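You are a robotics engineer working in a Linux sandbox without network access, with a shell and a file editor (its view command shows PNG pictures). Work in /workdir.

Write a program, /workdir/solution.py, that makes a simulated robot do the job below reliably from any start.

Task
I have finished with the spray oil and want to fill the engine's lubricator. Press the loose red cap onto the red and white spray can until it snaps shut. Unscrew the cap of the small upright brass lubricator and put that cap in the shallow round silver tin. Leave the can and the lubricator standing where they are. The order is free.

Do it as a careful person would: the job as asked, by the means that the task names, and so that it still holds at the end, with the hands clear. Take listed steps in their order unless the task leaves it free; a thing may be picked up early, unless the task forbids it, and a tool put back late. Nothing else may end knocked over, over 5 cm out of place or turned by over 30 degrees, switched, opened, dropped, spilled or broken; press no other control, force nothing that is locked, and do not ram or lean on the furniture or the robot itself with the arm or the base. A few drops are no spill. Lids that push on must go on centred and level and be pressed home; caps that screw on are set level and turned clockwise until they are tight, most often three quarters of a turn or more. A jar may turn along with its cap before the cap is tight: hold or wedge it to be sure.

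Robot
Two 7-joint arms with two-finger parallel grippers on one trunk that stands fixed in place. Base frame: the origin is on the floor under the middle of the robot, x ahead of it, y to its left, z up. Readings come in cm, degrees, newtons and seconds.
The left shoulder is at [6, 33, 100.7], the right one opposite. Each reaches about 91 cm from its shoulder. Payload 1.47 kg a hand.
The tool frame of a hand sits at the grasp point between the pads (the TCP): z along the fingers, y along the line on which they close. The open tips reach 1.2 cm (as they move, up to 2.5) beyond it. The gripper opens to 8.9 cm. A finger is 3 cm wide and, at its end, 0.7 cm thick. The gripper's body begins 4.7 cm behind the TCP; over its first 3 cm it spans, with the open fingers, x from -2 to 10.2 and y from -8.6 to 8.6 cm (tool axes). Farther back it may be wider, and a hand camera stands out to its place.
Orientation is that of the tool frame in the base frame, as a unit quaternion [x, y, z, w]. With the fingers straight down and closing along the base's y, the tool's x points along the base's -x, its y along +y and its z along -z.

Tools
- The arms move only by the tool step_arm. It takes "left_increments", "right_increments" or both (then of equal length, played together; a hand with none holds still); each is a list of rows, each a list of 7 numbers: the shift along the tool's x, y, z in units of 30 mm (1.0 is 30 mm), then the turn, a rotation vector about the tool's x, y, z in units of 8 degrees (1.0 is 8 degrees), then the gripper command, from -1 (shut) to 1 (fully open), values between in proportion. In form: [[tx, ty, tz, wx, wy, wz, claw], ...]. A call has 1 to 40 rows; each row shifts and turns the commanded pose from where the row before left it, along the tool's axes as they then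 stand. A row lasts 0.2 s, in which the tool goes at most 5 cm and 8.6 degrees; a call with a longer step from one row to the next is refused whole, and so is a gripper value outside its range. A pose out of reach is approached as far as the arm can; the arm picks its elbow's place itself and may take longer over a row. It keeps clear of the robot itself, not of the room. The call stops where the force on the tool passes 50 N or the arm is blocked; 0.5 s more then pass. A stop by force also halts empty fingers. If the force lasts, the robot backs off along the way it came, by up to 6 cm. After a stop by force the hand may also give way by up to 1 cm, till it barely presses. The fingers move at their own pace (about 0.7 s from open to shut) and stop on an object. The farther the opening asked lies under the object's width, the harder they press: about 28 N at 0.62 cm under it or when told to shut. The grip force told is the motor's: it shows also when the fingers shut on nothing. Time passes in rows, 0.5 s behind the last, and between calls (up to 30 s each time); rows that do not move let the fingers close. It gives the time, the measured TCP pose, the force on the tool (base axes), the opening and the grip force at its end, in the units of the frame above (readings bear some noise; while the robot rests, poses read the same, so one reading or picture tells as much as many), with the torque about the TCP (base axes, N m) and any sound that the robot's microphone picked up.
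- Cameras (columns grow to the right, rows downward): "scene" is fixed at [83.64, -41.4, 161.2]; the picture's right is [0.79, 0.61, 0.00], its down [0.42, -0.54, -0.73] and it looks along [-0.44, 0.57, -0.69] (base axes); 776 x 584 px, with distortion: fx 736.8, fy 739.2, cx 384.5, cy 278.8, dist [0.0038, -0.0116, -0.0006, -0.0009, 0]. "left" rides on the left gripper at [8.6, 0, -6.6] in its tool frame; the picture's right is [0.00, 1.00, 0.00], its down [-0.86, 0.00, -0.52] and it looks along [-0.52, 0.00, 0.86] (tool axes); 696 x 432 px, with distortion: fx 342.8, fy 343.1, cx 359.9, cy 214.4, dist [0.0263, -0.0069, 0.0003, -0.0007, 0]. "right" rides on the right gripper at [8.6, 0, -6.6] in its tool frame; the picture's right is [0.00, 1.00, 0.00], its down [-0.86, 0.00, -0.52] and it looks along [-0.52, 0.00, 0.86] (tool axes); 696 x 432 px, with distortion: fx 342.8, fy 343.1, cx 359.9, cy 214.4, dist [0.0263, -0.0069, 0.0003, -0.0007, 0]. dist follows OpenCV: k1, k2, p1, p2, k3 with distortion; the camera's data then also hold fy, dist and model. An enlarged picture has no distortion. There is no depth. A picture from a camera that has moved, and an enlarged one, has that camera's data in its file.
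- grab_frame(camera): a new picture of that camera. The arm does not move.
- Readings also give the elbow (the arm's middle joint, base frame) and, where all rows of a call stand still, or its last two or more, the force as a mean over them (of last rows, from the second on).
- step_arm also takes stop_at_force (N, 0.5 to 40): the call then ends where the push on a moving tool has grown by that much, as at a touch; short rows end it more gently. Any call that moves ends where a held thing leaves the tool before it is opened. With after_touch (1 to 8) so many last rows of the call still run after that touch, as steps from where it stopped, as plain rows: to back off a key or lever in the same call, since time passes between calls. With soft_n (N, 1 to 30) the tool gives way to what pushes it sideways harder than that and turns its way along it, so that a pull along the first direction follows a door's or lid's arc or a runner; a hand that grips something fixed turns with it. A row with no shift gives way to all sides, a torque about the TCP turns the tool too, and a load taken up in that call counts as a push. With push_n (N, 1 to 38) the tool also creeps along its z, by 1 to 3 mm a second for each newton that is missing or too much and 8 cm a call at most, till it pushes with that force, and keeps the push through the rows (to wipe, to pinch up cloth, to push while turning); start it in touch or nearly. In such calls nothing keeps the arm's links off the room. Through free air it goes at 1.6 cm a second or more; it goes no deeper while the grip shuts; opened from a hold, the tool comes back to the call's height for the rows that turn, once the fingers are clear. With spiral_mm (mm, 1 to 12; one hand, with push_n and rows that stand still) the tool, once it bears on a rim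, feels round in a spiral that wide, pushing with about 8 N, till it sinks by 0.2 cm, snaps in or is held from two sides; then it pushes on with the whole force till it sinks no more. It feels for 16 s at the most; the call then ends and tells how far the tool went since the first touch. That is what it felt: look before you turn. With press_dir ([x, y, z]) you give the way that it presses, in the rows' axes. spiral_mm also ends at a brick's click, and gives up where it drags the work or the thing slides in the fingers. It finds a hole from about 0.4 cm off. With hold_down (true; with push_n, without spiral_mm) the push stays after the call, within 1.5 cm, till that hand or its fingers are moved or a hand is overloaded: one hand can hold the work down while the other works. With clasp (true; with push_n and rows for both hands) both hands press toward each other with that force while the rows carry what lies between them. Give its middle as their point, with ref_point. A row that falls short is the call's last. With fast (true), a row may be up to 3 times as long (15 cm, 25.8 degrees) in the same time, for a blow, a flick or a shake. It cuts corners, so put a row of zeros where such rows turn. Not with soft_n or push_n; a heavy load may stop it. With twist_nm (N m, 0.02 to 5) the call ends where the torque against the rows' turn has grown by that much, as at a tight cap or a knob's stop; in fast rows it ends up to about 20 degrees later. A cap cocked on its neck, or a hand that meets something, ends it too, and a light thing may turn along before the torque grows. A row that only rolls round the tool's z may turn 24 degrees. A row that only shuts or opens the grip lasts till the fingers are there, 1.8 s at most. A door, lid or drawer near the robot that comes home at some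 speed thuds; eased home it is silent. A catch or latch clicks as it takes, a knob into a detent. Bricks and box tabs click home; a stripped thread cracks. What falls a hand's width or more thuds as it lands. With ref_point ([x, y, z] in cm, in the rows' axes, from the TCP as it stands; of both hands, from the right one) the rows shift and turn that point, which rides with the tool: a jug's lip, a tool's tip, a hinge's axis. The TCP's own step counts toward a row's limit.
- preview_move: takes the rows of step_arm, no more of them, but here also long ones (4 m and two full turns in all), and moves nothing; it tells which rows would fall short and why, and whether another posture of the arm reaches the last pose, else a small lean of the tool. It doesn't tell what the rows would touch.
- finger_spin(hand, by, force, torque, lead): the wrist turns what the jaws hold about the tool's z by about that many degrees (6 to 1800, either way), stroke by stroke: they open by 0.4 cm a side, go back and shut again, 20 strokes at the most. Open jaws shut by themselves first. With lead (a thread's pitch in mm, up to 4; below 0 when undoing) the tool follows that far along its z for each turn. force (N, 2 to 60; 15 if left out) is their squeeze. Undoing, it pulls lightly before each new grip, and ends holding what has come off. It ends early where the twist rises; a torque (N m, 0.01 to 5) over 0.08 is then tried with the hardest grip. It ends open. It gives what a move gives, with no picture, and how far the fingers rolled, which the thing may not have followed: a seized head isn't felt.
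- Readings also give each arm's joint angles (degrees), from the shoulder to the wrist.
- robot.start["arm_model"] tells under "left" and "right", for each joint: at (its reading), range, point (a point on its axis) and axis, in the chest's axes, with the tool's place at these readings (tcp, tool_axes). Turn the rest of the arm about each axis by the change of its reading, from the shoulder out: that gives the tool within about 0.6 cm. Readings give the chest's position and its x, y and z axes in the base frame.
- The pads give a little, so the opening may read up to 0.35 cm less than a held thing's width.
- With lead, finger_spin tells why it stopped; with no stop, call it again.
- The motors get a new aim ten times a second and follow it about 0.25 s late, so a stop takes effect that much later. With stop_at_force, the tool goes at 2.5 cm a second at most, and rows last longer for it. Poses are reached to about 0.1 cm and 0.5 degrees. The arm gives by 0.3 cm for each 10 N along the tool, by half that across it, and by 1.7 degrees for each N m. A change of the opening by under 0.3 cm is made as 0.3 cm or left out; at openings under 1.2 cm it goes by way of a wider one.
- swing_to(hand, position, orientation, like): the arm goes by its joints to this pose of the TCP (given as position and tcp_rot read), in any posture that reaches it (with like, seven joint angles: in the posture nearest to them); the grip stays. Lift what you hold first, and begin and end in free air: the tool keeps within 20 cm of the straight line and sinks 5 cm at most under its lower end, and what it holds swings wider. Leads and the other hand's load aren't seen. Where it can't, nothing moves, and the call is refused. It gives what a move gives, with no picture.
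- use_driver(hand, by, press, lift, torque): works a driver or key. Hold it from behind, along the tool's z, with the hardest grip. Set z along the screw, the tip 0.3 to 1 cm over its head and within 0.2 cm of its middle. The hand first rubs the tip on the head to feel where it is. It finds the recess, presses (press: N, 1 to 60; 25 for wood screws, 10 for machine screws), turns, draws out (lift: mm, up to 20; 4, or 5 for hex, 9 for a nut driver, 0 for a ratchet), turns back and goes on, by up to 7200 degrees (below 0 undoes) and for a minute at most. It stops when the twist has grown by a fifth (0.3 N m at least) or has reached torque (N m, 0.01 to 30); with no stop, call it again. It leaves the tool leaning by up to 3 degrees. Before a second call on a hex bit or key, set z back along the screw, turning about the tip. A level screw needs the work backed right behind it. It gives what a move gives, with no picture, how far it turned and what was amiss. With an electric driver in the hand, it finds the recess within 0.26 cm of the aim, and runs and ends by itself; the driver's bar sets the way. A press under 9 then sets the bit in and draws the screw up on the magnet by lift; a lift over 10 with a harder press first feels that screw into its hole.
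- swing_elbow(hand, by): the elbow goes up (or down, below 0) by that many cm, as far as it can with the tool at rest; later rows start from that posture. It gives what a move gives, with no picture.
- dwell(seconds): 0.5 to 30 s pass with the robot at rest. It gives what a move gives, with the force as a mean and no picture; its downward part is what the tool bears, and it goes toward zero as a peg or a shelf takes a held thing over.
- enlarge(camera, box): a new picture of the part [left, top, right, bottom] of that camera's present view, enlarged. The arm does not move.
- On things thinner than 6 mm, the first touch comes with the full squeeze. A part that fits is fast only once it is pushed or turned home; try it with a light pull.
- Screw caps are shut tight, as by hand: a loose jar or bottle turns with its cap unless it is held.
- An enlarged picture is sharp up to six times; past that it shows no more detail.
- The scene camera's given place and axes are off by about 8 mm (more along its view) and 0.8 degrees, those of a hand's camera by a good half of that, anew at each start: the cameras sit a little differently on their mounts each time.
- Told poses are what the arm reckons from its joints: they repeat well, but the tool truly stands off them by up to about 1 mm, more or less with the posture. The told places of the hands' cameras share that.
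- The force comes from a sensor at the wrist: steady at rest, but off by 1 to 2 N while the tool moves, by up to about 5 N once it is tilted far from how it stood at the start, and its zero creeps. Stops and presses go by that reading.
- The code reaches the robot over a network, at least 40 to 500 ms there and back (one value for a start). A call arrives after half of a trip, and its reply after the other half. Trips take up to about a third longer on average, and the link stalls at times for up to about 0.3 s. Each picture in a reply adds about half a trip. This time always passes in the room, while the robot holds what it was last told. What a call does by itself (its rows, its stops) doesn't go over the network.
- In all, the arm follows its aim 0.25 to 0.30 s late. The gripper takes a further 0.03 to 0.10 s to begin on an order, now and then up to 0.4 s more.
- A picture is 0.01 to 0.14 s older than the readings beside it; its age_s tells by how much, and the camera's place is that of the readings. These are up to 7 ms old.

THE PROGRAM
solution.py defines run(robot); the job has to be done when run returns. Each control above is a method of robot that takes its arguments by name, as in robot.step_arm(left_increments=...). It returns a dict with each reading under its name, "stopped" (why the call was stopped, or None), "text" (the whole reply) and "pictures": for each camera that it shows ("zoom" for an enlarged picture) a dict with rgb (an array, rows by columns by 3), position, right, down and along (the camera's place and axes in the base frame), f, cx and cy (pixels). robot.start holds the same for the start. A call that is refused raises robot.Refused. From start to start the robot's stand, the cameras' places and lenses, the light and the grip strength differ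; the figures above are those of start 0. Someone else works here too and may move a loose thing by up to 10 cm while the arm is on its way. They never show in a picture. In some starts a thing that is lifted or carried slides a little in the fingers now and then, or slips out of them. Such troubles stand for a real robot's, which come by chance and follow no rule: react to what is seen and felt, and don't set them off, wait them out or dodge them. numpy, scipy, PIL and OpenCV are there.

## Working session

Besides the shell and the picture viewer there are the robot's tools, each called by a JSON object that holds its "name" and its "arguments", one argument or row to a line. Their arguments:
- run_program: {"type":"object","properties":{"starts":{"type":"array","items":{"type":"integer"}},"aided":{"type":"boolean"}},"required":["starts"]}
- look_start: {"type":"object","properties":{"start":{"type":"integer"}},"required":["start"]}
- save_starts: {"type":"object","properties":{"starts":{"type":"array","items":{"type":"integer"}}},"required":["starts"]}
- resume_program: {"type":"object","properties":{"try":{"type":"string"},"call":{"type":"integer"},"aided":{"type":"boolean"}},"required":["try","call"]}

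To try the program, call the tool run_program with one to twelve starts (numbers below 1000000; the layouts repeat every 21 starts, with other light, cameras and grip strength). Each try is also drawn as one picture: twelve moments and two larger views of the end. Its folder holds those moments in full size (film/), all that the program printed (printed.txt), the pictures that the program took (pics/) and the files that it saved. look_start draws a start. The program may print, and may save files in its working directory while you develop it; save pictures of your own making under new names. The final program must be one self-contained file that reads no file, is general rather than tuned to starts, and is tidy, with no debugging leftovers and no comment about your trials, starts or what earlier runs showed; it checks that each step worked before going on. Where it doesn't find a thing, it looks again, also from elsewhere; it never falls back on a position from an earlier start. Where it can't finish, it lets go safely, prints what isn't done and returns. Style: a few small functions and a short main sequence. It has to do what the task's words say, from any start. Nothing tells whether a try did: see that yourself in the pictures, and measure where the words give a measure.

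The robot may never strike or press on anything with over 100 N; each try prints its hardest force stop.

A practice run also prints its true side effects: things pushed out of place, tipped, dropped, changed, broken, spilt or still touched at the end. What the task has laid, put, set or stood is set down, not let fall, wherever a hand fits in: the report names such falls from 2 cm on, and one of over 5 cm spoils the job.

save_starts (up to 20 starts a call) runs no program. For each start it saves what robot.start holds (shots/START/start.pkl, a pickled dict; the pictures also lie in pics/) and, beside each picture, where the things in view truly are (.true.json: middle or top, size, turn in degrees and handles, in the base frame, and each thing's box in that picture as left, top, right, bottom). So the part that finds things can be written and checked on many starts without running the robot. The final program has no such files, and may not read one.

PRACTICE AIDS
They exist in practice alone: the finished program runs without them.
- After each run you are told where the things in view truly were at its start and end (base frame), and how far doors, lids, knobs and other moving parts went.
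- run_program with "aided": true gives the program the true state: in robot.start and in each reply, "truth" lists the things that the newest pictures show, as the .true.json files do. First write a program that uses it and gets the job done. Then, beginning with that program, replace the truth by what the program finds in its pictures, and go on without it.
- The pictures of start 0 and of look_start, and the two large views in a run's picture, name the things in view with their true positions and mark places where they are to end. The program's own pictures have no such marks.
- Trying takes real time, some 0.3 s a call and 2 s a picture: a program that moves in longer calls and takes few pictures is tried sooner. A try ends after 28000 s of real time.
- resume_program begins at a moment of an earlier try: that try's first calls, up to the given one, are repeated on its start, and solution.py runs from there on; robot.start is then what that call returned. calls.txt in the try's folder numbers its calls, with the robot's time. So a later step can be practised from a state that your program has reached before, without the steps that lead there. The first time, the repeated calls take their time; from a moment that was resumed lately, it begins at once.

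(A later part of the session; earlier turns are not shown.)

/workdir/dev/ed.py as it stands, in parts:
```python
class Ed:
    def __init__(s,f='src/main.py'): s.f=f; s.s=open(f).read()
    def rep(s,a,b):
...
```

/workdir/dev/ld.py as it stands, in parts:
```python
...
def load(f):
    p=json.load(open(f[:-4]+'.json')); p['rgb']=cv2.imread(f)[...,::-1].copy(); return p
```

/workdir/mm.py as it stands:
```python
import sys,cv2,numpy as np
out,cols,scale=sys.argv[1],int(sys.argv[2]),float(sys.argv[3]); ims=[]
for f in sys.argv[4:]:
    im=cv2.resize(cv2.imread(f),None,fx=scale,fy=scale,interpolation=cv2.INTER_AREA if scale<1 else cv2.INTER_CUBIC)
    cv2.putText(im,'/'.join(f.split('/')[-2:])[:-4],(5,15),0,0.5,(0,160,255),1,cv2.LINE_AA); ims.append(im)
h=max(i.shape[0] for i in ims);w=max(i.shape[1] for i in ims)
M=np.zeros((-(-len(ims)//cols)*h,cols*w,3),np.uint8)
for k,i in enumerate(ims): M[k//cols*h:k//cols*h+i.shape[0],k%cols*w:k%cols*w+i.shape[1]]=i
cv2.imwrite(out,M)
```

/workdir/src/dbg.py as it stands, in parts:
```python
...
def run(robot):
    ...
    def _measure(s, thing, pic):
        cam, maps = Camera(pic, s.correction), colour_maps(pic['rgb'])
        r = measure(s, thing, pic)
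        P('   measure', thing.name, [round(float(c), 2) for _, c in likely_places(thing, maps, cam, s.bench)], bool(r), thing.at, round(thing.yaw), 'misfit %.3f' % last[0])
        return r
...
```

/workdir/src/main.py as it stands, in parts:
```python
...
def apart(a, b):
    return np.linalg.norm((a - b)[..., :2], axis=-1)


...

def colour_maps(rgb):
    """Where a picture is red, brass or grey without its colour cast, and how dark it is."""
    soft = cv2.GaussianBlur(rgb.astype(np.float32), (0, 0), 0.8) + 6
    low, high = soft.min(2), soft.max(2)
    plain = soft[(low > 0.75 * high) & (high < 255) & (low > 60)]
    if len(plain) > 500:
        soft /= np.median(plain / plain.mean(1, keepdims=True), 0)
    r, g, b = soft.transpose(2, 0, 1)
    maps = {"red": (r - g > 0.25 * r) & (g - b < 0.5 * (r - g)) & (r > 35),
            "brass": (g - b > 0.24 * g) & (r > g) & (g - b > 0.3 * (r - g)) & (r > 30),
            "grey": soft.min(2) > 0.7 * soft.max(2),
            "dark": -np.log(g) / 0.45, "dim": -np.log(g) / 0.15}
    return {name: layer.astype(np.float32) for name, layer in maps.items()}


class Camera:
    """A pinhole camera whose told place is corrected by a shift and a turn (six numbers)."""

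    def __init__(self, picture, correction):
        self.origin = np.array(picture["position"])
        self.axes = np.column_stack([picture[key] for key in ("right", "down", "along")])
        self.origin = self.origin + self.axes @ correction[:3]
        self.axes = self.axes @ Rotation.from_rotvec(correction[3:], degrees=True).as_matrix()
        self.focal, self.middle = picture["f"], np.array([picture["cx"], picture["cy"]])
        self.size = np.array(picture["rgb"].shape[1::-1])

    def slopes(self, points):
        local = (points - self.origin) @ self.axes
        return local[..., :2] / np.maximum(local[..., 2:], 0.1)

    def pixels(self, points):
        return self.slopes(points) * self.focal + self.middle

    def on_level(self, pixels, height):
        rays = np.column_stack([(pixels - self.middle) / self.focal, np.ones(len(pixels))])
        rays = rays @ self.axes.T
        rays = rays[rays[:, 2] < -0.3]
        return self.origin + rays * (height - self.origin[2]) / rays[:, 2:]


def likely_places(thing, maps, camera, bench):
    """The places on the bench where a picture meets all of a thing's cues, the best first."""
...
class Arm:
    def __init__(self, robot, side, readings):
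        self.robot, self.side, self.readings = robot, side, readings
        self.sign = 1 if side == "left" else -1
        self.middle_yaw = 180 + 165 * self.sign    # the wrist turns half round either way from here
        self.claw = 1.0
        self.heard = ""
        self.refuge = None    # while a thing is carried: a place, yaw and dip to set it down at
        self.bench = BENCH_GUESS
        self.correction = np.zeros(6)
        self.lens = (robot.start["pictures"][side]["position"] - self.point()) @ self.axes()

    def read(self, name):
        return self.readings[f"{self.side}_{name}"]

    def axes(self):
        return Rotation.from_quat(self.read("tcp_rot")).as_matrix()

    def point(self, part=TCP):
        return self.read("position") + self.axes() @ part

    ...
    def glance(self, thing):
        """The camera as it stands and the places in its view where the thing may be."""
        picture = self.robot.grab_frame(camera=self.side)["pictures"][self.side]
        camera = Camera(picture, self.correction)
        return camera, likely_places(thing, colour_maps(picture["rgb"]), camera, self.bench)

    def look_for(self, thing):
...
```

View /workdir/runs/027_start50/film.png

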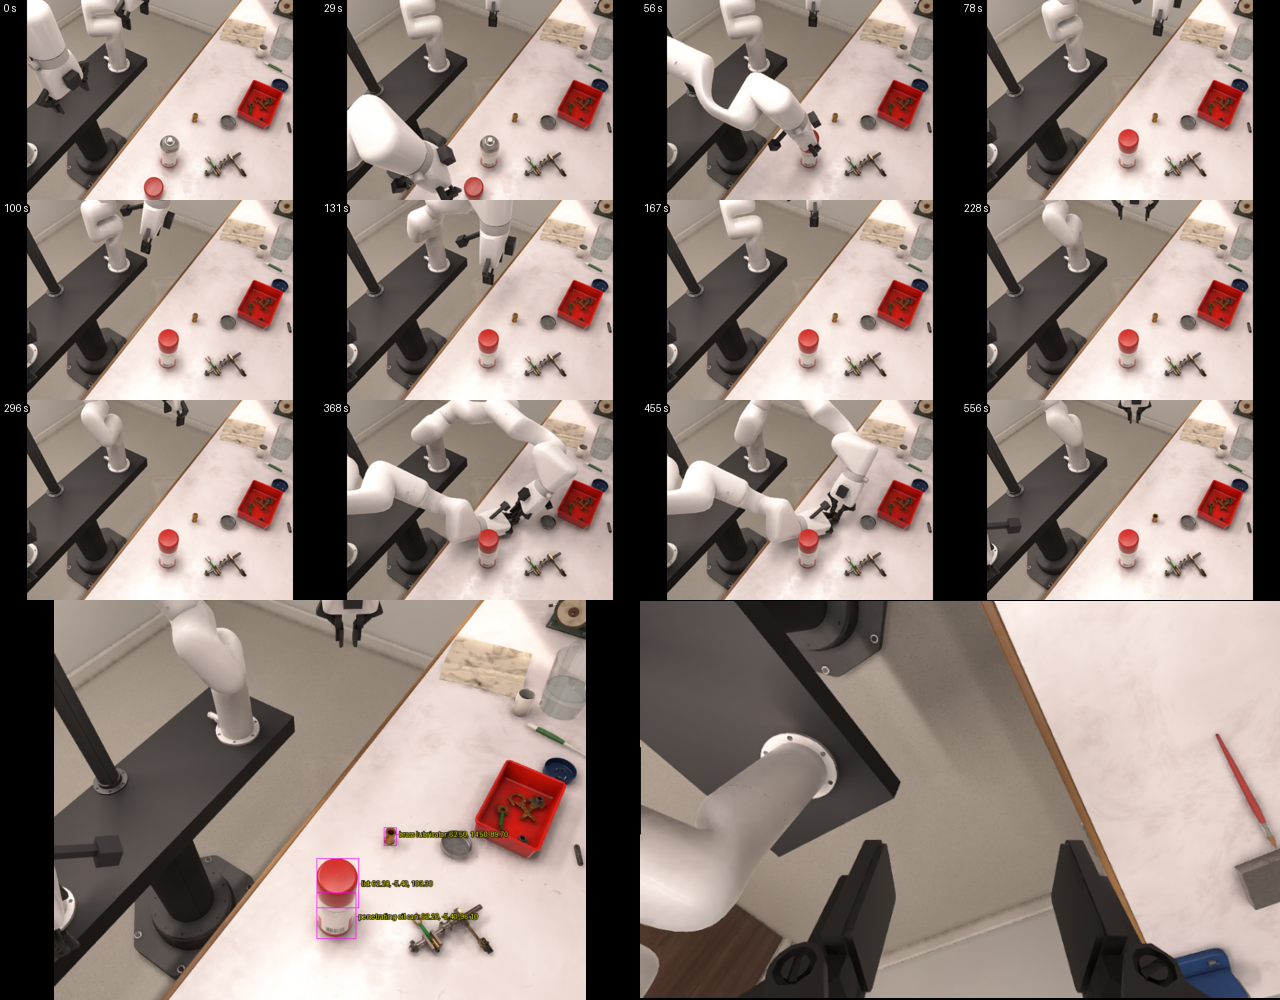

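```bash
cd /workdir && grep -n -E "measure tin|lay_in|take_cap|withdraw|locate" runs/027_start50/log.txt | cut -c1-150 | awk -F: '$1>110' | grep -v "withdraw r" | head -50; ls runs/027_start50/pics/*.png | grep -n left | head -12
```

```text
112:220 locate l n1 [ 39.94  33.94 118.05] [205.  90.] F[0.2, -0.1, 0.3] Mz0.0 g8.87 J-149   
113:228 locate l n40 [ 39.95  33.92 118.03] [478.  90.] F[0.0, -0.4, 0.9] Mz0.0 g8.87 J108   
114:229 locate l n1 [ 39.96  33.92 118.01] [485.  90.] F[0.0, -0.2, 0.8] Mz0.0 g8.87 J115   
115:232 locate l n14 [ 68.69  48.79 113.17] [499. 102.] F[-0.2, -0.5, 0.8] Mz0.01 g8.87 J127   
116:   measure tin [0.7] True [87.17 51.34 87.99] 0 misfit 0.017
117:237 locate l n9 [ 58.01  20.28 110.97] [490. 112.] F[0.3, -0.1, 0.3] Mz-0.01 g8.87 J132   
123:255 locate l n6 [ 40.09  34.   117.95] [205.  90.] F[0.3, -0.5, 0.8] Mz0.0 g8.87 J-149   
124:263 locate l n36 [ 40.13  33.92 117.92] [455.  90.] F[-0.3, -0.2, 0.6] Mz0.0 g8.87 J87   
125:266 locate l n8 [ 61.59  22.06 111.1 ] [455. 112.] F[0.1, -0.4, 0.8] Mz0.0 g8.87 J99   
133:283 locate l n6 [ 40.07  34.07 117.99] [205.  90.] F[0.0, -1.0, 0.3] Mz-0.01 g8.87 J-149   
134:290 locate l n31 [ 40.08  34.09 117.97] [420.  90.] F[-0.2, -0.6, 0.6] Mz-0.01 g8.87 J54   
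135:293 locate l n9 [ 63.86  21.96 111.31] [420. 111.] F[0.1, -0.5, 0.8] Mz-0.03 g8.87 J73   
137:296 take_cap_off l n8 [ 39.91  33.99 118.02] [420.  90.] F[-0.3, -0.2, 0.9] Mz-0.01 g8.87 J52   
271:494 take_cap_off l n1 [62.59 15.22 98.03] [443. 120.] F[-0.6, -0.6, 0.7] Mz0.03 g1.99 J87   
272:495 take_cap_off l n3 [66.4  21.91 97.96] [443. 120.] F[-0.6, -1.0, 0.9] Mz0.02 g1.99 J83   
276:504 lay_in_tin l n1 [66.42 22.09 97.09] [443. 120.] F[-0.3, -0.7, 1.1] Mz0.0 g1.99 J85   | o F[0.8, -0.6, -0.6] g4.2 z118.03
277:506 lay_in_tin l n11 [77.88 37.97 96.92] [477. 113.] F[-0.5, -1.0, 1.3] Mz0.05 g1.99 J109   | o F[0.8, -0.5, -0.6] g4.2 z118.03
278:508 locate l n4 [ 77.96  37.59 100.16] [477. 113.] F[-0.1, -0.9, 0.9] Mz0.01 g1.99 J110   
279:509 locate l n4 [ 77.86  37.55 100.46] [477. 113.] F[-0.3, -0.9, 1.5] Mz0.03 g1.99 J110   
280:510 locate l n6 [ 77.83  37.96 100.65] [478. 113.] F[0.0, -1.1, 1.2] Mz0.02 g1.99 J110   
288:   measure tin [0.4] False [87.17 51.34 87.99] 0 misfit 1.849
293:540 withdraw l n6 [ 40.03  34.1  117.91] [205.  90.] F[0.0, -0.9, 0.8] Mz0.0 g1.99 J-154   
294:548 withdraw l n40 [ 40.05  34.12 117.89] [478.  90.] F[-0.1, -0.8, 1.4] Mz-0.02 g1.96 J102   
295:549 withdraw l n1 [ 40.05  34.11 117.91] [485.  90.] F[0.3, -0.4, 1.3] Mz-0.01 g1.96 J108   
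296:550 withdraw l n9 [ 48.05  30.42 115.76] [491.  95.] F[0.3, -0.9, 0.8] Mz-0.02 g0.0 J123 STOP stopped in row 3 (left hand): the held thing left th
297:552 withdraw l n1 [ 48.04  30.43 115.8 ] [491.  95.] F[0.0, -0.9, 1.1] Mz-0.01 g1.99 J123  thud, thud 
298:553 withdraw l n3 [ 40.    33.99 117.97] [485.  90.] F[-0.8, -0.6, 1.4] Mz-0.01 g1.99 J109  thud, thud 
1:runs/027_start50/pics/000_left.png
28:runs/027_start50/pics/066_left.png
29:runs/027_start50/pics/069_left.png
30:runs/027_start50/pics/071_left.png
31:runs/027_start50/pics/073_left.png
33:runs/027_start50/pics/077_left.png
34:runs/027_start50/pics/084_left.png
35:runs/027_start50/pics/087_left.png
36:runs/027_start50/pics/089_left.png
37:runs/027_start50/pics/092_left.png
39:runs/027_start50/pics/095_left.png
40:runs/027_start50/pics/103_left.png
```

```bash
cd /workdir && p=runs/027_start50/pics; python3 mm.py m.png 3 0.75 $p/066_left.png $p/069_left.png $p/071_left.png $p/073_left.png $p/074_zoom.png $p/077_left.png; sed -n '76,136p' runs/027_start50/log.txt | grep -E "measure" | cut -c1-150
```

```text
   measure tin [0.66] True [86.39 52.   88.  ] 0 misfit 0.007
   measure lubricator [1.0] True [61.58 15.31 88.36] 269 misfit 0.008
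   measure lubricator [1.0] True [61.91 15.2  87.95] 270 misfit 0.009
   measure lubricator [1.0] True [61.98 14.85 88.21] 270 misfit 0.012
   measure lubricator [0.96] True [62.81 14.66 88.4 ] 270 misfit 0.013
   measure lubricator [0.99] True [63.16 15.19 88.32] 270 misfit 0.009
   measure lubricator [1.0] True [61.61 15.3  88.33] 270 misfit 0.009
   measure lubricator [1.0] True [62.74 15.71 88.08] 270 misfit 0.010
   measure tin [0.35] False [86.39 52.   88.  ] 0 misfit 0.017
   measure tin [0.45] False [86.39 52.   88.  ] 0 misfit 0.017
   measure tin [0.7] True [87.17 51.34 87.99] 0 misfit 0.017
   measure lubricator [1.0] True [62.37 15.14 87.99] 270 misfit 0.016
   measure lubricator [0.61] False [62.37 15.14 87.99] 270 misfit 1.259
   measure lubricator [] False [62.37 15.14 87.99] 270 misfit 1.259
   measure lubricator [0.62] False [62.37 15.14 87.99] 270 misfit 1.049
   measure lubricator [1.0] True [62.37 15.15 87.99] 270 misfit 0.016
   measure lubricator [1.0] True [62.53 15.07 87.99] 270 misfit 0.014[ WARN:0@0.081] global loadsave.cpp:275 findDecoder imread_('runs/027_start50/pics/074_zoom.png'): can't open/read file: check file path/integrity
Traceback (most recent call last):
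  File "/workdir/mm.py", line 4, in <module>
    im=cv2.resize(cv2.imread(f),None,fx=scale,fy=scale,interpolation=cv2.INTER_AREA if scale<1 else cv2.INTER_CUBIC)
cv2.error: OpenCV(4.12.0) /io/opencv/modules/imgproc/src/resize.cpp:4208: error: (-215:Assertion failed) !ssize.empty() in function 'resize'
```

View /workdir/m.png

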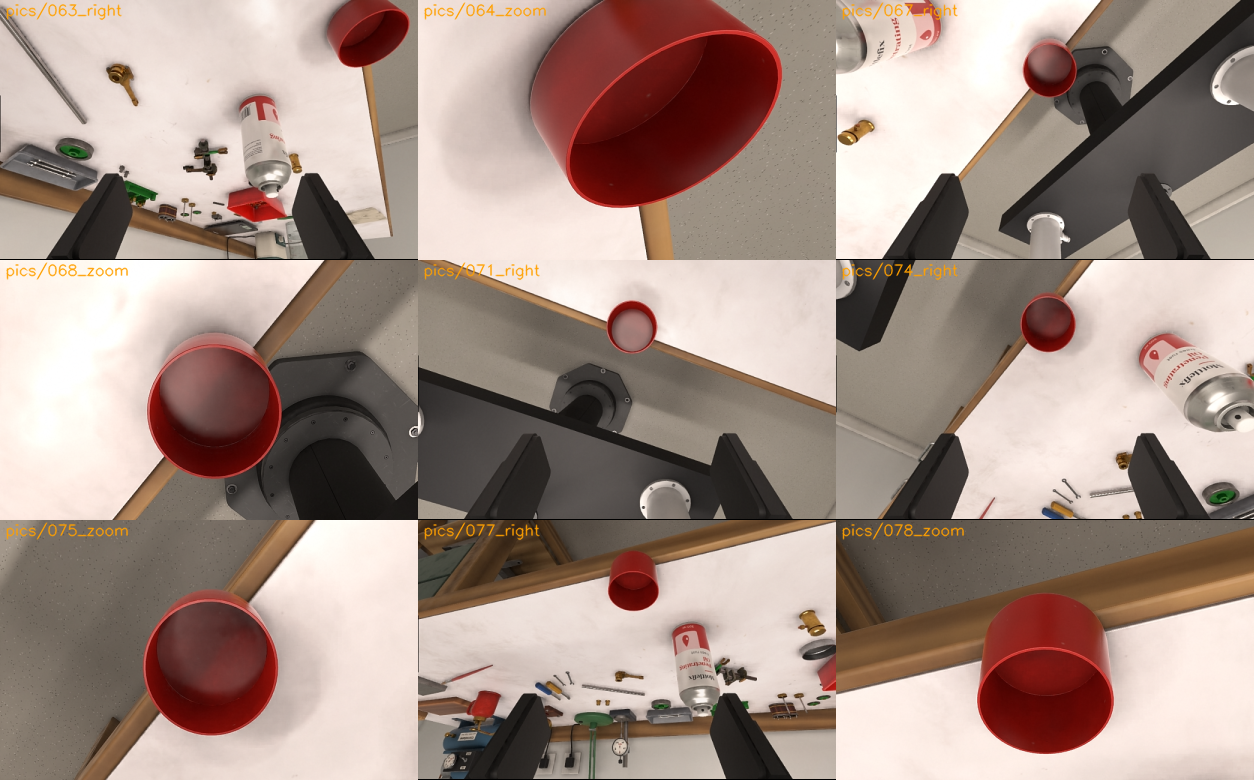

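```bash
cd /workdir && p=runs/027_start50/pics; python3 mm.py m.png 3 0.75 $(ls $p/*.png | sed -n '28,33p')
```

```text
(no output)
```

View /workdir/m.png

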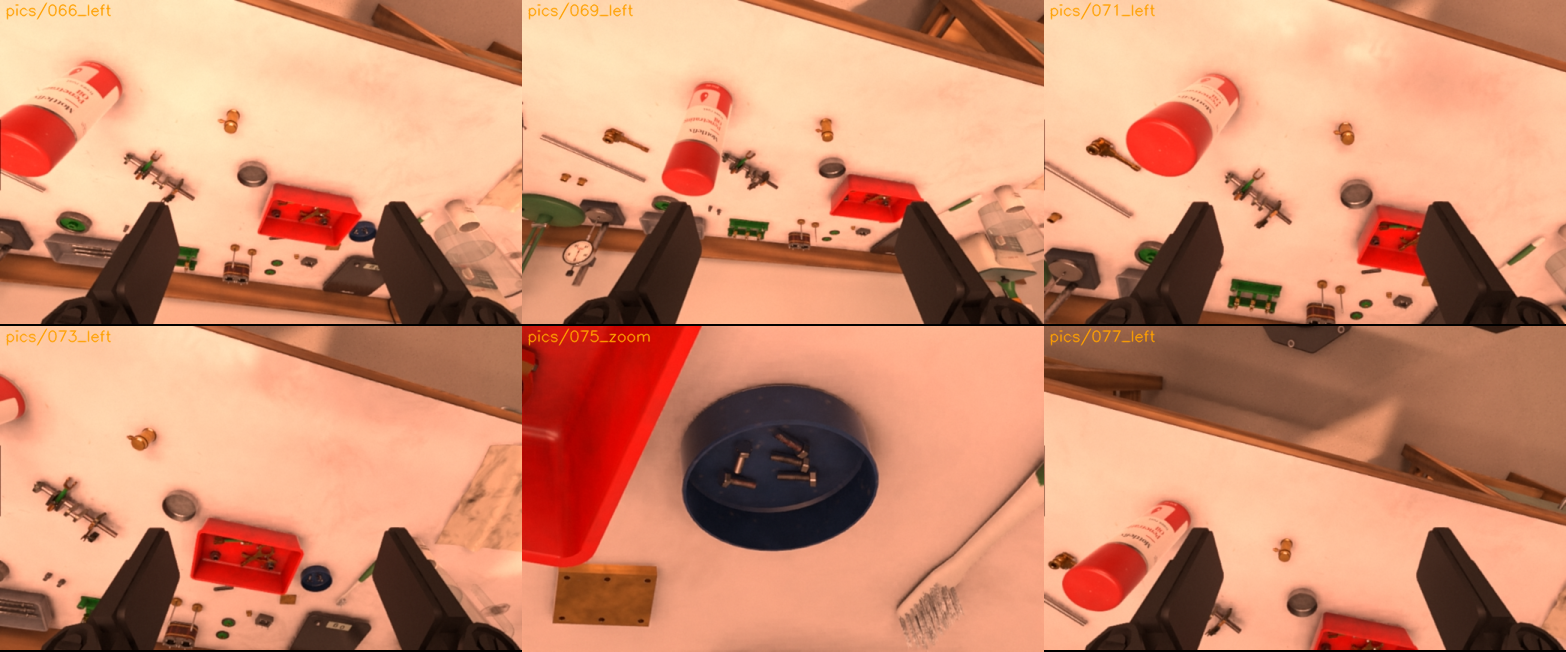

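{"name": "save_starts", "arguments": {
  "starts": [50,52,53,54,55,56,57,58,59,60,61,62,63,64,65,66,67,68,69,70]
}}

```text
shots/50: start.pkl, pics/000_scene.true.json, pics/000_right.true.json, pics/000_left.true.json
shots/52: start.pkl, pics/000_scene.true.json, pics/000_right.true.json, pics/000_left.true.json
shots/53: start.pkl, pics/000_scene.true.json, pics/000_right.true.json, pics/000_left.true.json
shots/54: start.pkl, pics/000_scene.true.json, pics/000_right.true.json, pics/000_left.true.json
shots/55: start.pkl, pics/000_scene.true.json, pics/000_right.true.json, pics/000_left.true.json
shots/56: start.pkl, pics/000_scene.true.json, pics/000_right.true.json, pics/000_left.true.json
shots/57: start.pkl, pics/000_scene.true.json, pics/000_right.true.json, pics/000_left.true.json
shots/58: start.pkl, pics/000_scene.true.json, pics/000_right.true.json, pics/000_left.true.json
shots/59: start.pkl, pics/000_scene.true.json, pics/000_right.true.json, pics/000_left.true.json
shots/60: start.pkl, pics/000_scene.true.json, pics/000_right.true.json, pics/000_left.true.json
shots/61: start.pkl, pics/000_scene.true.json, pics/000_right.true.json, pics/000_left.true.json
shots/62: start.pkl, pics/000_scene.true.json, pics/000_right.true.json, pics/000_left.true.json
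shots/63: start.pkl, pics/000_scene.true.json, pics/000_right.true.json, pics/000_left.true.json
shots/64: start.pkl, pics/000_scene.true.json, pics/000_right.true.json, pics/000_left.true.json
shots/65: start.pkl, pics/000_scene.true.json, pics/000_right.true.json, pics/000_left.true.json
shots/66: start.pkl, pics/000_scene.true.json, pics/000_right.true.json, pics/000_left.true.json
shots/67: start.pkl, pics/000_scene.true.json, pics/000_right.true.json, pics/000_left.true.json
shots/68: start.pkl, pics/000_scene.true.json, pics/000_right.true.json, pics/000_left.true.json
shots/69: start.pkl, pics/000_scene.true.json, pics/000_right.true.json, pics/000_left.true.json
shots/70: start.pkl, pics/000_scene.true.json, pics/000_right.true.json, pics/000_left.true.json
```

```bash
cd /workdir && cat dev/ld.py; ls shots | wc -l; ls shots/0 shots/0/pics; ls dev
```

```text
import sys,json,glob,cv2,numpy as np; sys.path.insert(0,'src')
from main import *
np.set_printoptions(precision=2,suppress=True,linewidth=200)
def load(f):
    p=json.load(open(f[:-4]+'.json')); p['rgb']=cv2.imread(f)[...,::-1].copy(); return p
60
shots/0:
pics
start.pkl

shots/0/pics:
000_left.json
000_left.png
000_left.true.json
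000_right.json
000_right.png
000_right.true.json
000_scene.json
000_scene.png
000_scene.true.json
base.py
e1.py
e2.py
e3.py
e4.py
e5.py
e6.py
e7.py
e8.py
e9.py
ed.py
fk.py
geo.py
grid.py
ld.py
per.py
prof.py
t1.py
t2.py
t3.py
t4.py
tin.py
tin2.py
x1.py
x2.py
x3.py
x4.py
```

```bash
cd /workdir && cat > dev/cast.py <<'EOF'
from ld import *
rows=[]
for d in sorted(glob.glob('shots/*'),key=lambda s:int(s.split('/')[1])):
    for c in ('left','right'):
        im=load(f'{d}/pics/000_{c}.png')['rgb'].astype(np.float32)
        s=cv2.GaussianBlur(im,(0,0),1.5)
        f=np.r_[s[330:390,170:200].reshape(-1,3),s[330:390,535:560].reshape(-1,3)]
        fm=f.mean(0)
        lo,hi=s.min(2),s.max(2)
        p=s[(lo>0.45*hi)&(hi<250)&(lo>40)]
        m=np.median(p/p[:,1:2],0)
        rows.append((d,c,fm,fm/fm[1],m,(hi>=254).mean(),np.percentile(s[...,1],90)))
rows.sort(key=lambda r:r[3][0]/r[3][2])
for r in rows[:8]+rows[55:60]+rows[-14:]: print(r[0],r[1],r[2].round(),r[3],r[4],'clip %.2f'%r[5],round(r[6]))
print(np.percentile([r[3][0]*r[3][2] for r in rows],[0,10,50,90,100]))
print(np.percentile([r[6] for r in rows],[0,10,50,90,100]))
EOF
PYTHONPATH=dev python3 dev/cast.py
```

```text
Traceback (most recent call last):
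  File "/workdir/dev/cast.py", line 1, in <module>
    from ld import *
  File "/workdir/dev/ld.py", line 1, in <module>
    import sys,json,glob,cv2,numpy as np; sys.path.insert(0,'src')
    ^^^^^^^^^^^^^^^^^^^^^^^^^^^^^^^^^^^^
ModuleNotFoundError: No module named 'cv2'
```

```bash
cd /workdir && echo $PYTHONPATH; python3 dev/cast.py
```

```text
shots/65 left [35. 39. 43.] [0.91 1.   1.11] [0.92 1.   1.06] clip 0.00 226
shots/67 left [40. 41. 45.] [0.97 1.   1.09] [0.97 1.   1.07] clip 0.03 232
shots/59 left [33. 33. 36.] [1.   1.   1.11] [1.   1.   1.08] clip 0.00 190
shots/56 right [46. 47. 51.] [0.98 1.   1.08] [0.99 1.   1.06] clip 0.02 235
shots/60 left [42. 45. 46.] [0.93 1.   1.02] [0.93 1.   0.98] clip 0.12 250
shots/64 left [35. 37. 39.] [0.96 1.   1.05] [0.97 1.   1.04] clip 0.00 225
shots/67 right [42. 43. 46.] [1.   1.   1.08] [0.99 1.   1.07] clip 0.00 228
shots/35 right [36. 35. 39.] [1.02 1.   1.1 ] [1.02 1.   1.07] clip 0.00 208
shots/8 left [38. 36. 36.] [1.05 1.   1.  ] [1.03 1.   1.01] clip 0.00 210
shots/37 left [37. 35. 36.] [1.06 1.   1.01] [1.04 1.   1.01] clip 0.00 204
shots/31 right [50. 48. 48.] [1.06 1.   1.  ] [1.03 1.   1.01] clip 0.00 242
shots/34 right [38. 36. 36.] [1.06 1.   1.01] [1.04 1.   1.  ] clip 0.00 211
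shots/20 right [32. 29. 30.] [1.08 1.   1.03] [1.07 1.   1.03] clip 0.00 204
shots/58 left [53. 46. 45.] [1.14 1.   0.96] [1.11 1.   0.97] clip 0.00 210
shots/36 left [41. 36. 35.] [1.13 1.   0.96] [1.08 1.   0.97] clip 0.00 221
shots/50 right [44. 39. 37.] [1.13 1.   0.94] [1.09 1.   0.95] clip 0.00 221
shots/24 left [54. 48. 46.] [1.14 1.   0.95] [1.08 1.   0.98] clip 0.02 234
shots/15 left [37. 33. 31.] [1.12 1.   0.92] [1.08 1.   0.95] clip 0.00 202
shots/15 right [35. 30. 28.] [1.17 1.   0.95] [1.12 1.   0.97] clip 0.00 197
shots/36 right [44. 37. 35.] [1.17 1.   0.93] [1.13 1.   0.91] clip 0.08 228
shots/62 right [47. 39. 36.] [1.19 1.   0.92] [1.15 1.   0.93] clip 0.00 217
shots/23 left [46. 38. 35.] [1.21 1.   0.91] [1.17 1.   0.88] clip 0.18 231
shots/31 left [61. 41. 43.] [1.48 1.   1.06] [1.02 1.   1.06] clip 0.00 227
shots/23 right [46. 35. 31.] [1.3  1.   0.87] [1.24 1.   0.86] clip 0.08 215
shots/54 left [46. 35. 30.] [1.31 1.   0.84] [1.19 1.   0.86] clip 0.20 229
shots/61 right [107.  55.  52.] [1.94 1.   0.93] [1.07 1.   0.92] clip 0.18 253
shots/50 left [61. 36. 26.] [1.67 1.   0.73] [1.55 1.   0.74] clip 0.36 209
[0.94 1.01 1.07 1.13 1.81]
[182.64 203.47 227.52 250.42 254.7 ]
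```

```bash
cd /workdir && python3 - <<'EOF'
import sys; sys.path.insert(0,'dev')
s=open('src/main.py').read()
a=s.index('def colour_maps'); b=s.index('class Camera')
s=s[:a]+'''def colour_cast(rgb):
    """The colour that a camera gives to grey, from a picture of mostly grey things."""
    soft = cv2.GaussianBlur(rgb.astype(np.float32), (0, 0), 1.5) + 6
    plain = soft[soft.max(2) < 250]
    return np.median(plain / plain.mean(1, keepdims=True), 0)


def colour_maps(rgb, cast):
    """Where a picture is red, brass or grey without its colour cast, and how dark it is."""
    soft = cv2.GaussianBlur(rgb.astype(np.float32), (0, 0), 0.8) + 6
    burnt_out = soft > 252
    soft /= cast
    soft = np.where(burnt_out, soft.max(2, keepdims=True), soft)
    r, g, b = soft.transpose(2, 0, 1)
    maps = {"red": (r - g > 0.25 * r) & (g - b < 0.5 * (r - g)) & (r > 35),
            "brass": (g - b > 0.24 * g) & (r >= g) & (g - b > 0.3 * (r - g)) & (r > 30),
            "grey": soft.min(2) > 0.7 * soft.max(2),
            "dark": -np.log(g) / 0.45, "dim": -np.log(g) / 0.15}
    return {name: layer.astype(np.float32) for name, layer in maps.items()}


'''+s[b:]
s=s.replace('''        self.lens = (robot.start["pictures"][side]["position"] - self.point()) @ self.axes()
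''','''        picture = robot.start["pictures"][side]
        self.lens = (picture["position"] - self.point()) @ self.axes()
        self.cast = colour_cast(picture["rgb"])
''')
s=s.replace('''        camera = Camera(picture, self.correction)
        return camera, likely_places(thing, colour_maps(picture["rgb"]), camera, self.bench)
''','''        camera, maps = Camera(picture, self.correction), colour_maps(picture["rgb"], self.cast)
        return camera, likely_places(thing, maps, camera, self.bench)
''')
s=s.replace('''colour_maps(picture["rgb"])
        for place''','''colour_maps(picture["rgb"], self.cast)
        for place''')
open('src/main.py','w').write(s)
EOF
sed -i "s/colour_maps(pic\['rgb'\])/colour_maps(pic['rgb'], s.cast)/" src/dbg.py
cat > dev/cast2.py <<'EOF'
from ld import *
for s in range(40,52):
    d=f'runs/027_start{s}/pics'
    for c in ('left','right'):
        fs=sorted(glob.glob(f'{d}/*_{c}.png'))
        cs=np.array([colour_cast(load(f)['rgb']) for f in fs])
        print(s,c,cs[0],np.median(cs[1:],0),cs[1:].min(0),cs[1:].max(0), 'g90',np.percentile(load(fs[2])['rgb'][...,1],80))
EOF
python3 dev/cast2.py
```

```text
40 left [1.04 0.99 0.97] [1.03 0.99 0.98] [1.03 0.99 0.97] [1.04 0.99 0.98] g90 216.0
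40 right [1.06 0.99 0.94] [1.06 0.99 0.95] [1.05 0.98 0.95] [1.06 0.99 0.96] g90 222.0
41 left [1.07 0.98 0.94] [1.05 0.98 0.96] [1.05 0.98 0.95] [1.06 0.98 0.97] g90 169.0
41 right [1.01 1.   0.99] [1.   1.   1.01] [0.99 1.   0.99] [1.   1.   1.01] g90 243.0
42 left [1.05 0.99 0.96] [1.04 0.99 0.97] [1.04 0.99 0.96] [1.05 0.99 0.97] g90 218.0
42 right [1.06 0.99 0.95] [1.05 0.99 0.96] [1.05 0.99 0.94] [1.06 0.99 0.96] g90 205.0
43 left [1.01 0.98 1.02] [1.01 0.97 1.02] [1.   0.97 1.02] [1.01 0.98 1.02] g90 236.0
43 right [1.03 1.   0.97] [1.01 0.99 1.  ] [1.01 0.98 0.99] [1.02 0.99 1.  ] g90 239.0
44 left [1.01 0.98 1.01] [1.   0.98 1.02] [1.   0.98 1.02] [1.   0.98 1.02] g90 200.0
44 right [1.01 0.98 1.  ] [1.   0.98 1.02] [1.   0.98 1.02] [1.   0.98 1.02] g90 227.0
45 left [1.02 0.99 0.99] [1.01 0.99 1.  ] [1.01 0.99 0.98] [1.03 0.99 1.  ] g90 230.0
45 right [1.05 1.   0.94] [1.03 0.99 0.98] [1.03 0.99 0.97] [1.04 0.99 0.99] g90 243.0
46 left [1.04 0.98 0.98] [1.03 0.98 0.99] [1.03 0.98 0.98] [1.04 0.99 0.99] g90 226.0
46 right [1.04 0.99 0.98] [1.03 0.98 0.98] [1.03 0.98 0.98] [1.04 0.99 0.98] g90 208.0
47 left [1.06 0.99 0.95] [1.02 0.98 1.  ] [1.02 0.98 0.99] [1.03 0.98 1.  ] g90 218.0
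47 right [1.03 0.99 0.97] [1.   0.99 1.01] [1.   0.98 1.  ] [1.01 0.99 1.01] g90 219.0
48 left [1. 1. 1.] [1. 1. 1.] [1. 1. 1.] [1.   1.   1.01] g90 192.0
48 right [1.08 0.99 0.93] [1.06 0.98 0.96] [1.05 0.97 0.95] [1.06 0.98 0.97] g90 233.0
49 left [1.08 1.   0.92] [1.05 0.99 0.96] [1.05 0.99 0.94] [1.07 0.99 0.96] g90 248.0
49 right [1.04 0.99 0.97] [1.03 0.99 0.97] [1.03 0.99 0.97] [1.04 0.99 0.98] g90 206.0
50 left [1.4  0.91 0.68] [1.4  0.91 0.69] [1.37 0.86 0.52] [1.65 0.92 0.7 ] g90 212.0
50 right [1.09 0.99 0.92] [1.06 0.99 0.95] [1.06 0.98 0.94] [1.07 0.99 0.96] g90 214.0
51 left [1.   0.99 1.01] [0.99 0.99 1.02] [0.99 0.98 1.01] [1.   0.99 1.02] g90 229.0
51 right [1.03 0.99 0.97] [1.02 0.99 0.99] [1.01 0.98 0.98] [1.03 0.99 1.  ] g90 231.0
```

```bash
cd /workdir && nproc && cat > dev/aug.py <<'EOF'
from ld import *
import re, os
from multiprocessing import Pool
OFF={42:(0,0),44:(5,0),50:(5,0),43:(0,5),48:(0,0),41:(5,0)}
def A(gain=(1,1,1),blur=0,noise=0,sat=1,gamma=1):
    def f(rgb,seed=0):
        x=rgb.astype(np.float32)
        if sat!=1: m=x.mean(2,keepdims=True); x=m+(x-m)*sat
        x=255*(x.clip(0)/255)**gamma*np.array(gain,np.float32)
        if blur: x=cv2.GaussianBlur(x,(0,0),blur)
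        if noise: x=x+np.random.default_rng(seed).normal(0,noise,x.shape)
        return x.clip(0,255).astype(np.uint8)
    return f
AUG=dict(base=A(),orange=A((1.6,1,.7)),orange2=A((1.75,1.15,.8)),blue=A((.65,.95,1.4)),green=A((.85,1.2,.85)),mag=A((1.15,.8,1.15)),
  dark=A((.45,)*3,noise=3),bright=A((1.4,)*3),vbright=A((1.8,)*3),blur=A(blur=2),noise=A(noise=12),pale=A(sat=.65),vivid=A(sat=1.4),gam=A(gamma=1.4),gam2=A(gamma=.7))
class FA:
    measure=Arm.measure
def cases(s):
    d=f'runs/027_start{s}/pics'; fs=sorted(glob.glob(d+'/*.png')); o=np.r_[OFF[s],0]
    P={red_cap:(59,-17,88),spray_can:(57.5,-5,88),lubricator:(57.5,15,88),silver_tin:(69.5,21,88)}
    for w,z in zip(fs,fs[1:]):
        if 'zoom' not in z or 'zoom' in w: continue
        side='left' if 'left' in w else 'right'; cam=Camera(load(z),np.zeros(6))
        c=cam.on_level(cam.size[None]/2,90)
        if not len(c): continue
        t=min(P,key=lambda t:apart(c[0],np.array(P[t])+o)); at=np.array(P[t])+o
        if apart(c[0],at)>4: continue
        if z==[f for f in fs if 'zoom' in f][-1] and s!=50: t=brass_cap
        yield s,side,w,z,t,at
def one(c):
    s,side,w,z,t,at=c; out={}
    st=load(f'runs/027_start{s}/pics/000_{side}.png')['rgb']
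    for n,f in AUG.items():
        if s==50 and n!='base': continue
        a=FA(); a.cast=colour_cast(f(st)); a.correction=np.zeros(6); a.bench=88.
        pw,pz=load(w),load(z); pw['rgb']=f(pw['rgb']); pz['rgb']=f(pz['rgb'],1); th=t()
        L=likely_places(th,colour_maps(pw['rgb'],a.cast),Camera(pw,a.correction),88.)
        sw=max([sc for p,sc in L if apart(p,at)<2.5],default=0); fw=max([sc for p,sc in L if apart(p,at)>=2.5],default=0)
        Lz=likely_places(th,colour_maps(pz['rgb'],a.cast),Camera(pz,a.correction),88.)
        ok=a.measure(th,pz)
        out[n]=(sw,fw,Lz[0][1] if Lz else 0,bool(ok),th.at)
    return c,out
if __name__=='__main__':
    names=sys.argv[2].split(',') if len(sys.argv)>2 else None
    C=[c for s in eval(sys.argv[1]) for c in cases(s) if not names or c[4].__name__ in names]
    R=Pool(os.cpu_count()).map(one,C,1)
    import pickle; pickle.dump([((c[0],c[1],c[2],c[3],c[4].__name__),o) for c,o in R],open('dev/aug.pkl','wb'))
    for t in (red_cap,spray_can,lubricator,silver_tin,brass_cap):
        r=[o for c,o in R if c[4] is t]
        if not r: continue
        print(t.__name__,len(r))
        for n in AUG:
            v=[o for o in r if n in o]
            if not v: continue
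            sh=[apart(o[n][4],o['base'][4]) for o in v if o[n][3] and o['base'][3]]
            print('   %-8s wide min %.2f false max %.2f zoom min %.2f ok %d/%d shift %.2f'%(n,min(o[n][0] for o in v),max(o[n][1] for o in v),min(o[n][2] for o in v),sum(o[n][3] for o in v),len(v),max(sh,default=0)))
EOF
time OMP_NUM_THREADS=1 python3 dev/aug.py '[50]'; time OMP_NUM_THREADS=1 python3 dev/aug.py '[42,44]'
```

```text
2
red_cap 7
   base     wide min 1.00 false max 0.40 zoom min 1.00 ok 7/7 shift 0.00
spray_can 4
   base     wide min 0.84 false max 0.77 zoom min 1.00 ok 4/4 shift 0.00
lubricator 11
   base     wide min 0.32 false max 0.56 zoom min 0.65 ok 11/11 shift 0.00
red_cap 14
   base     wide min 1.00 false max 0.67 zoom min 1.00 ok 14/14 shift 0.00
   orange   wide min 0.54 false max 0.67 zoom min 0.79 ok 14/14 shift 0.06
   orange2  wide min 0.46 false max 0.67 zoom min 0.54 ok 14/14 shift 0.06
   blue     wide min 1.00 false max 0.69 zoom min 1.00 ok 14/14 shift 0.04
   green    wide min 1.00 false max 0.69 zoom min 1.00 ok 14/14 shift 0.02
   mag      wide min 1.00 false max 0.67 zoom min 1.00 ok 14/14 shift 0.02
   dark     wide min 1.00 false max 0.40 zoom min 1.00 ok 14/14 shift 0.02
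   bright   wide min 0.77 false max 0.69 zoom min 1.00 ok 14/14 shift 0.03
   vbright  wide min 0.46 false max 0.69 zoom min 0.54 ok 14/14 shift 0.10
   blur     wide min 1.00 false max 0.59 zoom min 1.00 ok 14/14 shift 0.05
   noise    wide min 1.00 false max 0.45 zoom min 1.00 ok 14/14 shift 0.01
   pale     wide min 0.77 false max 0.43 zoom min 0.92 ok 14/14 shift 0.12
   vivid    wide min 1.00 false max 0.66 zoom min 1.00 ok 14/14 shift 0.10
   gam      wide min 1.00 false max 0.45 zoom min 1.00 ok 14/14 shift 0.07
   gam2     wide min 0.85 false max 0.41 zoom min 0.98 ok 14/14 shift 0.11
spray_can 8
   base     wide min 0.83 false max 0.68 zoom min 1.00 ok 8/8 shift 0.00
   orange   wide min 0.77 false max 0.68 zoom min 1.00 ok 8/8 shift 0.01
   orange2  wide min 0.69 false max 0.65 zoom min 1.00 ok 8/8 shift 0.02
   blue     wide min 0.82 false max 0.68 zoom min 0.99 ok 8/8 shift 0.04
   green    wide min 0.83 false max 0.68 zoom min 1.00 ok 8/8 shift 0.02
   mag      wide min 0.84 false max 0.68 zoom min 1.00 ok 8/8 shift 0.01
   dark     wide min 0.84 false max 0.50 zoom min 1.00 ok 8/8 shift 0.03
   bright   wide min 0.83 false max 0.68 zoom min 1.00 ok 8/8 shift 0.02
   vbright  wide min 0.62 false max 0.68 zoom min 0.97 ok 8/8 shift 0.02
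   blur     wide min 0.77 false max 0.86 zoom min 0.99 ok 8/8 shift 0.04
   noise    wide min 0.85 false max 0.77 zoom min 0.99 ok 8/8 shift 0.05
   pale     wide min 0.70 false max 0.44 zoom min 0.85 ok 8/8 shift 0.06
   vivid    wide min 0.92 false max 0.69 zoom min 1.00 ok 8/8 shift 0.06
   gam      wide min 0.92 false max 0.58 zoom min 1.00 ok 8/8 shift 0.06
   gam2     wide min 0.72 false max 0.57 zoom min 0.92 ok 8/8 shift 0.07
lubricator 16
   base     wide min 0.48 false max 0.50 zoom min 0.77 ok 16/16 shift 0.00
   orange   wide min 0.37 false max 0.50 zoom min 0.75 ok 16/16 shift 0.14
   orange2  wide min 0.35 false max 0.53 zoom min 0.59 ok 16/16 shift 0.13
   blue     wide min 0.37 false max 0.65 zoom min 0.62 ok 16/16 shift 0.10
   green    wide min 0.40 false max 0.45 zoom min 0.70 ok 16/16 shift 0.06
   mag      wide min 0.40 false max 0.61 zoom min 0.74 ok 16/16 shift 0.06
   dark     wide min 0.45 false max 0.50 zoom min 0.70 ok 16/16 shift 0.07
   bright   wide min 0.00 false max 0.54 zoom min 0.50 ok 16/16 shift 0.13
   vbright  wide min 0.00 false max 0.54 zoom min 0.00 ok 15/16 shift 0.14
   blur     wide min 0.47 false max 0.54 zoom min 0.77 ok 16/16 shift 0.25
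   noise    wide min 0.50 false max 0.38 zoom min 0.75 ok 16/16 shift 0.08
   pale     wide min 0.00 false max 0.00 zoom min 0.33 ok 14/16 shift 0.87
   vivid    wide min 0.62 false max 0.54 zoom min 0.87 ok 16/16 shift 0.21
   gam      wide min 0.62 false max 0.53 zoom min 0.84 ok 16/16 shift 0.16
   gam2     wide min 0.00 false max 0.41 zoom min 0.52 ok 16/16 shift 0.30
silver_tin 8
   base     wide min 0.56 false max 0.62 zoom min 0.64 ok 8/8 shift 0.00
   orange   wide min 0.56 false max 0.63 zoom min 0.64 ok 8/8 shift 0.05
   orange2  wide min 0.56 false max 0.64 zoom min 0.64 ok 8/8 shift 0.04
   blue     wide min 0.56 false max 0.59 zoom min 0.64 ok 8/8 shift 0.01
   green    wide min 0.56 false max 0.64 zoom min 0.64 ok 8/8 shift 0.00
   mag      wide min 0.55 false max 0.61 zoom min 0.64 ok 8/8 shift 0.01
   dark     wide min 0.54 false max 0.57 zoom min 0.63 ok 8/8 shift 0.11
   bright   wide min 0.57 false max 0.64 zoom min 0.64 ok 8/8 shift 0.04
   vbright  wide min 0.47 false max 0.65 zoom min 0.61 ok 8/8 shift 0.28
   blur     wide min 0.60 false max 0.77 zoom min 0.64 ok 8/8 shift 0.14
   noise    wide min 0.56 false max 0.59 zoom min 0.66 ok 8/8 shift 0.11
   pale     wide min 0.57 false max 0.66 zoom min 0.65 ok 8/8 shift 0.11
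   vivid    wide min 0.55 false max 0.61 zoom min 0.63 ok 8/8 shift 0.16
   gam      wide min 0.70 false max 0.62 zoom min 0.71 ok 8/8 shift 0.18
   gam2     wide min 0.46 false max 0.56 zoom min 0.54 ok 6/8 shift 0.22
brass_cap 2
   base     wide min 1.00 false max 0.88 zoom min 1.00 ok 2/2 shift 0.00
   orange   wide min 1.00 false max 0.91 zoom min 1.00 ok 2/2 shift 0.31
   orange2  wide min 1.00 false max 0.91 zoom min 1.00 ok 2/2 shift 0.30
   blue     wide min 1.00 false max 0.91 zoom min 1.00 ok 2/2 shift 0.13
   green    wide min 1.00 false max 0.88 zoom min 1.00 ok 2/2 shift 0.11
   mag      wide min 1.00 false max 0.88 zoom min 1.00 ok 2/2 shift 0.10
   dark     wide min 1.00 false max 0.86 zoom min 1.00 ok 2/2 shift 0.33
   bright   wide min 1.00 false max 0.91 zoom min 1.00 ok 2/2 shift 0.20
   vbright  wide min 1.00 false max 0.91 zoom min 1.00 ok 2/2 shift 0.15
   blur     wide min 1.00 false max 0.95 zoom min 1.00 ok 2/2 shift 0.11
   noise    wide min 1.00 false max 0.92 zoom min 1.00 ok 2/2 shift 0.05
   pale     wide min 1.00 false max 0.87 zoom min 1.00 ok 2/2 shift 0.61
   vivid    wide min 1.00 false max 0.97 zoom min 1.00 ok 2/2 shift 1.06
   gam      wide min 1.00 false max 0.96 zoom min 1.00 ok 2/2 shift 0.29
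   gam2     wide min 1.00 false max 0.84 zoom min 1.00 ok 2/2 shift 0.32
real	0m11.323s
user	0m19.031s
sys	0m0.842s

real	5m23.175s
user	10m6.660s
sys	0m21.160s
```

```bash
cd /workdir && cat > dev/aug2.py <<'EOF'
from ld import *
import pickle
R=pickle.load(open('dev/aug.pkl','rb'))
for c,o in R:
    if c[4] in('lubricator','silver_tin'):
        print(c[4][:3],c[3][-30:],' '.join('%s %.2f/%.2f'%(n,o[n][0],o[n][2]) for n in ('base','bright','pale','gam2')), 'F %.2f'%o['base'][1])
EOF
python3 dev/aug2.py
```

```text
sil /027_start42/pics/071_zoom.png base 0.96/0.98 bright 0.96/0.98 pale 0.96/0.98 gam2 0.86/0.93 F 0.38
lub /027_start42/pics/074_zoom.png base 0.88/1.00 bright 0.79/1.00 pale 0.58/1.00 gam2 0.78/1.00 F 0.32
lub /027_start42/pics/078_zoom.png base 1.00/1.00 bright 1.00/1.00 pale 1.00/1.00 gam2 1.00/1.00 F 0.33
lub /027_start42/pics/082_zoom.png base 0.73/0.80 bright 0.75/0.80 pale 0.42/0.63 gam2 0.52/0.82 F 0.00
lub /027_start42/pics/086_zoom.png base 0.60/1.00 bright 0.43/0.50 pale 0.00/0.45 gam2 0.44/0.52 F 0.00
lub /027_start42/pics/089_zoom.png base 0.73/0.81 bright 0.45/0.68 pale 0.00/0.59 gam2 0.53/0.75 F 0.00
lub /027_start42/pics/093_zoom.png base 1.00/1.00 bright 1.00/1.00 pale 0.97/1.00 gam2 1.00/1.00 F 0.00
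sil /027_start42/pics/097_zoom.png base 0.83/0.91 bright 0.84/0.91 pale 0.85/0.92 gam2 0.69/0.77 F 0.49
lub /027_start42/pics/101_zoom.png base 1.00/1.00 bright 1.00/1.00 pale 0.99/1.00 gam2 1.00/1.00 F 0.30
lub /027_start42/pics/126_zoom.png base 0.82/0.97 bright 0.51/0.75 pale 0.00/0.33 gam2 0.74/0.95 F 0.34
sil /027_start42/pics/274_zoom.png base 0.71/0.66 bright 0.71/0.67 pale 0.72/0.68 gam2 0.61/0.56 F 0.62
sil /027_start42/pics/281_zoom.png base 0.86/0.90 bright 0.89/0.91 pale 0.90/0.91 gam2 0.79/0.82 F 0.51
sil /027_start44/pics/069_zoom.png base 1.00/1.00 bright 1.00/1.00 pale 1.00/1.00 gam2 0.99/0.98 F 0.36
lub /027_start44/pics/073_zoom.png base 1.00/1.00 bright 0.91/1.00 pale 0.74/1.00 gam2 0.84/1.00 F 0.50
lub /027_start44/pics/076_zoom.png base 1.00/1.00 bright 1.00/1.00 pale 1.00/1.00 gam2 1.00/1.00 F 0.00
lub /027_start44/pics/080_zoom.png base 0.69/0.77 bright 0.54/0.75 pale 0.32/0.71 gam2 0.42/0.73 F 0.00
lub /027_start44/pics/084_zoom.png base 0.84/1.00 bright 0.43/0.99 pale 0.35/1.00 gam2 0.48/1.00 F 0.00
lub /027_start44/pics/087_zoom.png base 0.48/0.86 bright 0.00/0.53 pale 0.00/0.53 gam2 0.00/0.55 F 0.00
lub /027_start44/pics/091_zoom.png base 1.00/1.00 bright 0.99/1.00 pale 0.95/1.00 gam2 0.99/1.00 F 0.30
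sil /027_start44/pics/094_zoom.png base 0.92/0.94 bright 0.92/0.95 pale 0.92/0.94 gam2 0.72/0.81 F 0.53
lub /027_start44/pics/098_zoom.png base 1.00/1.00 bright 1.00/1.00 pale 1.00/1.00 gam2 1.00/1.00 F 0.00
lub /027_start44/pics/122_zoom.png base 0.82/0.92 bright 0.42/0.79 pale 0.00/0.37 gam2 0.60/0.92 F 0.35
sil /027_start44/pics/266_zoom.png base 0.56/0.64 bright 0.57/0.64 pale 0.57/0.65 gam2 0.46/0.54 F 0.58
sil /027_start44/pics/274_zoom.png base 0.87/0.93 bright 0.85/0.94 pale 0.87/0.93 gam2 0.77/0.85 F 0.50
```

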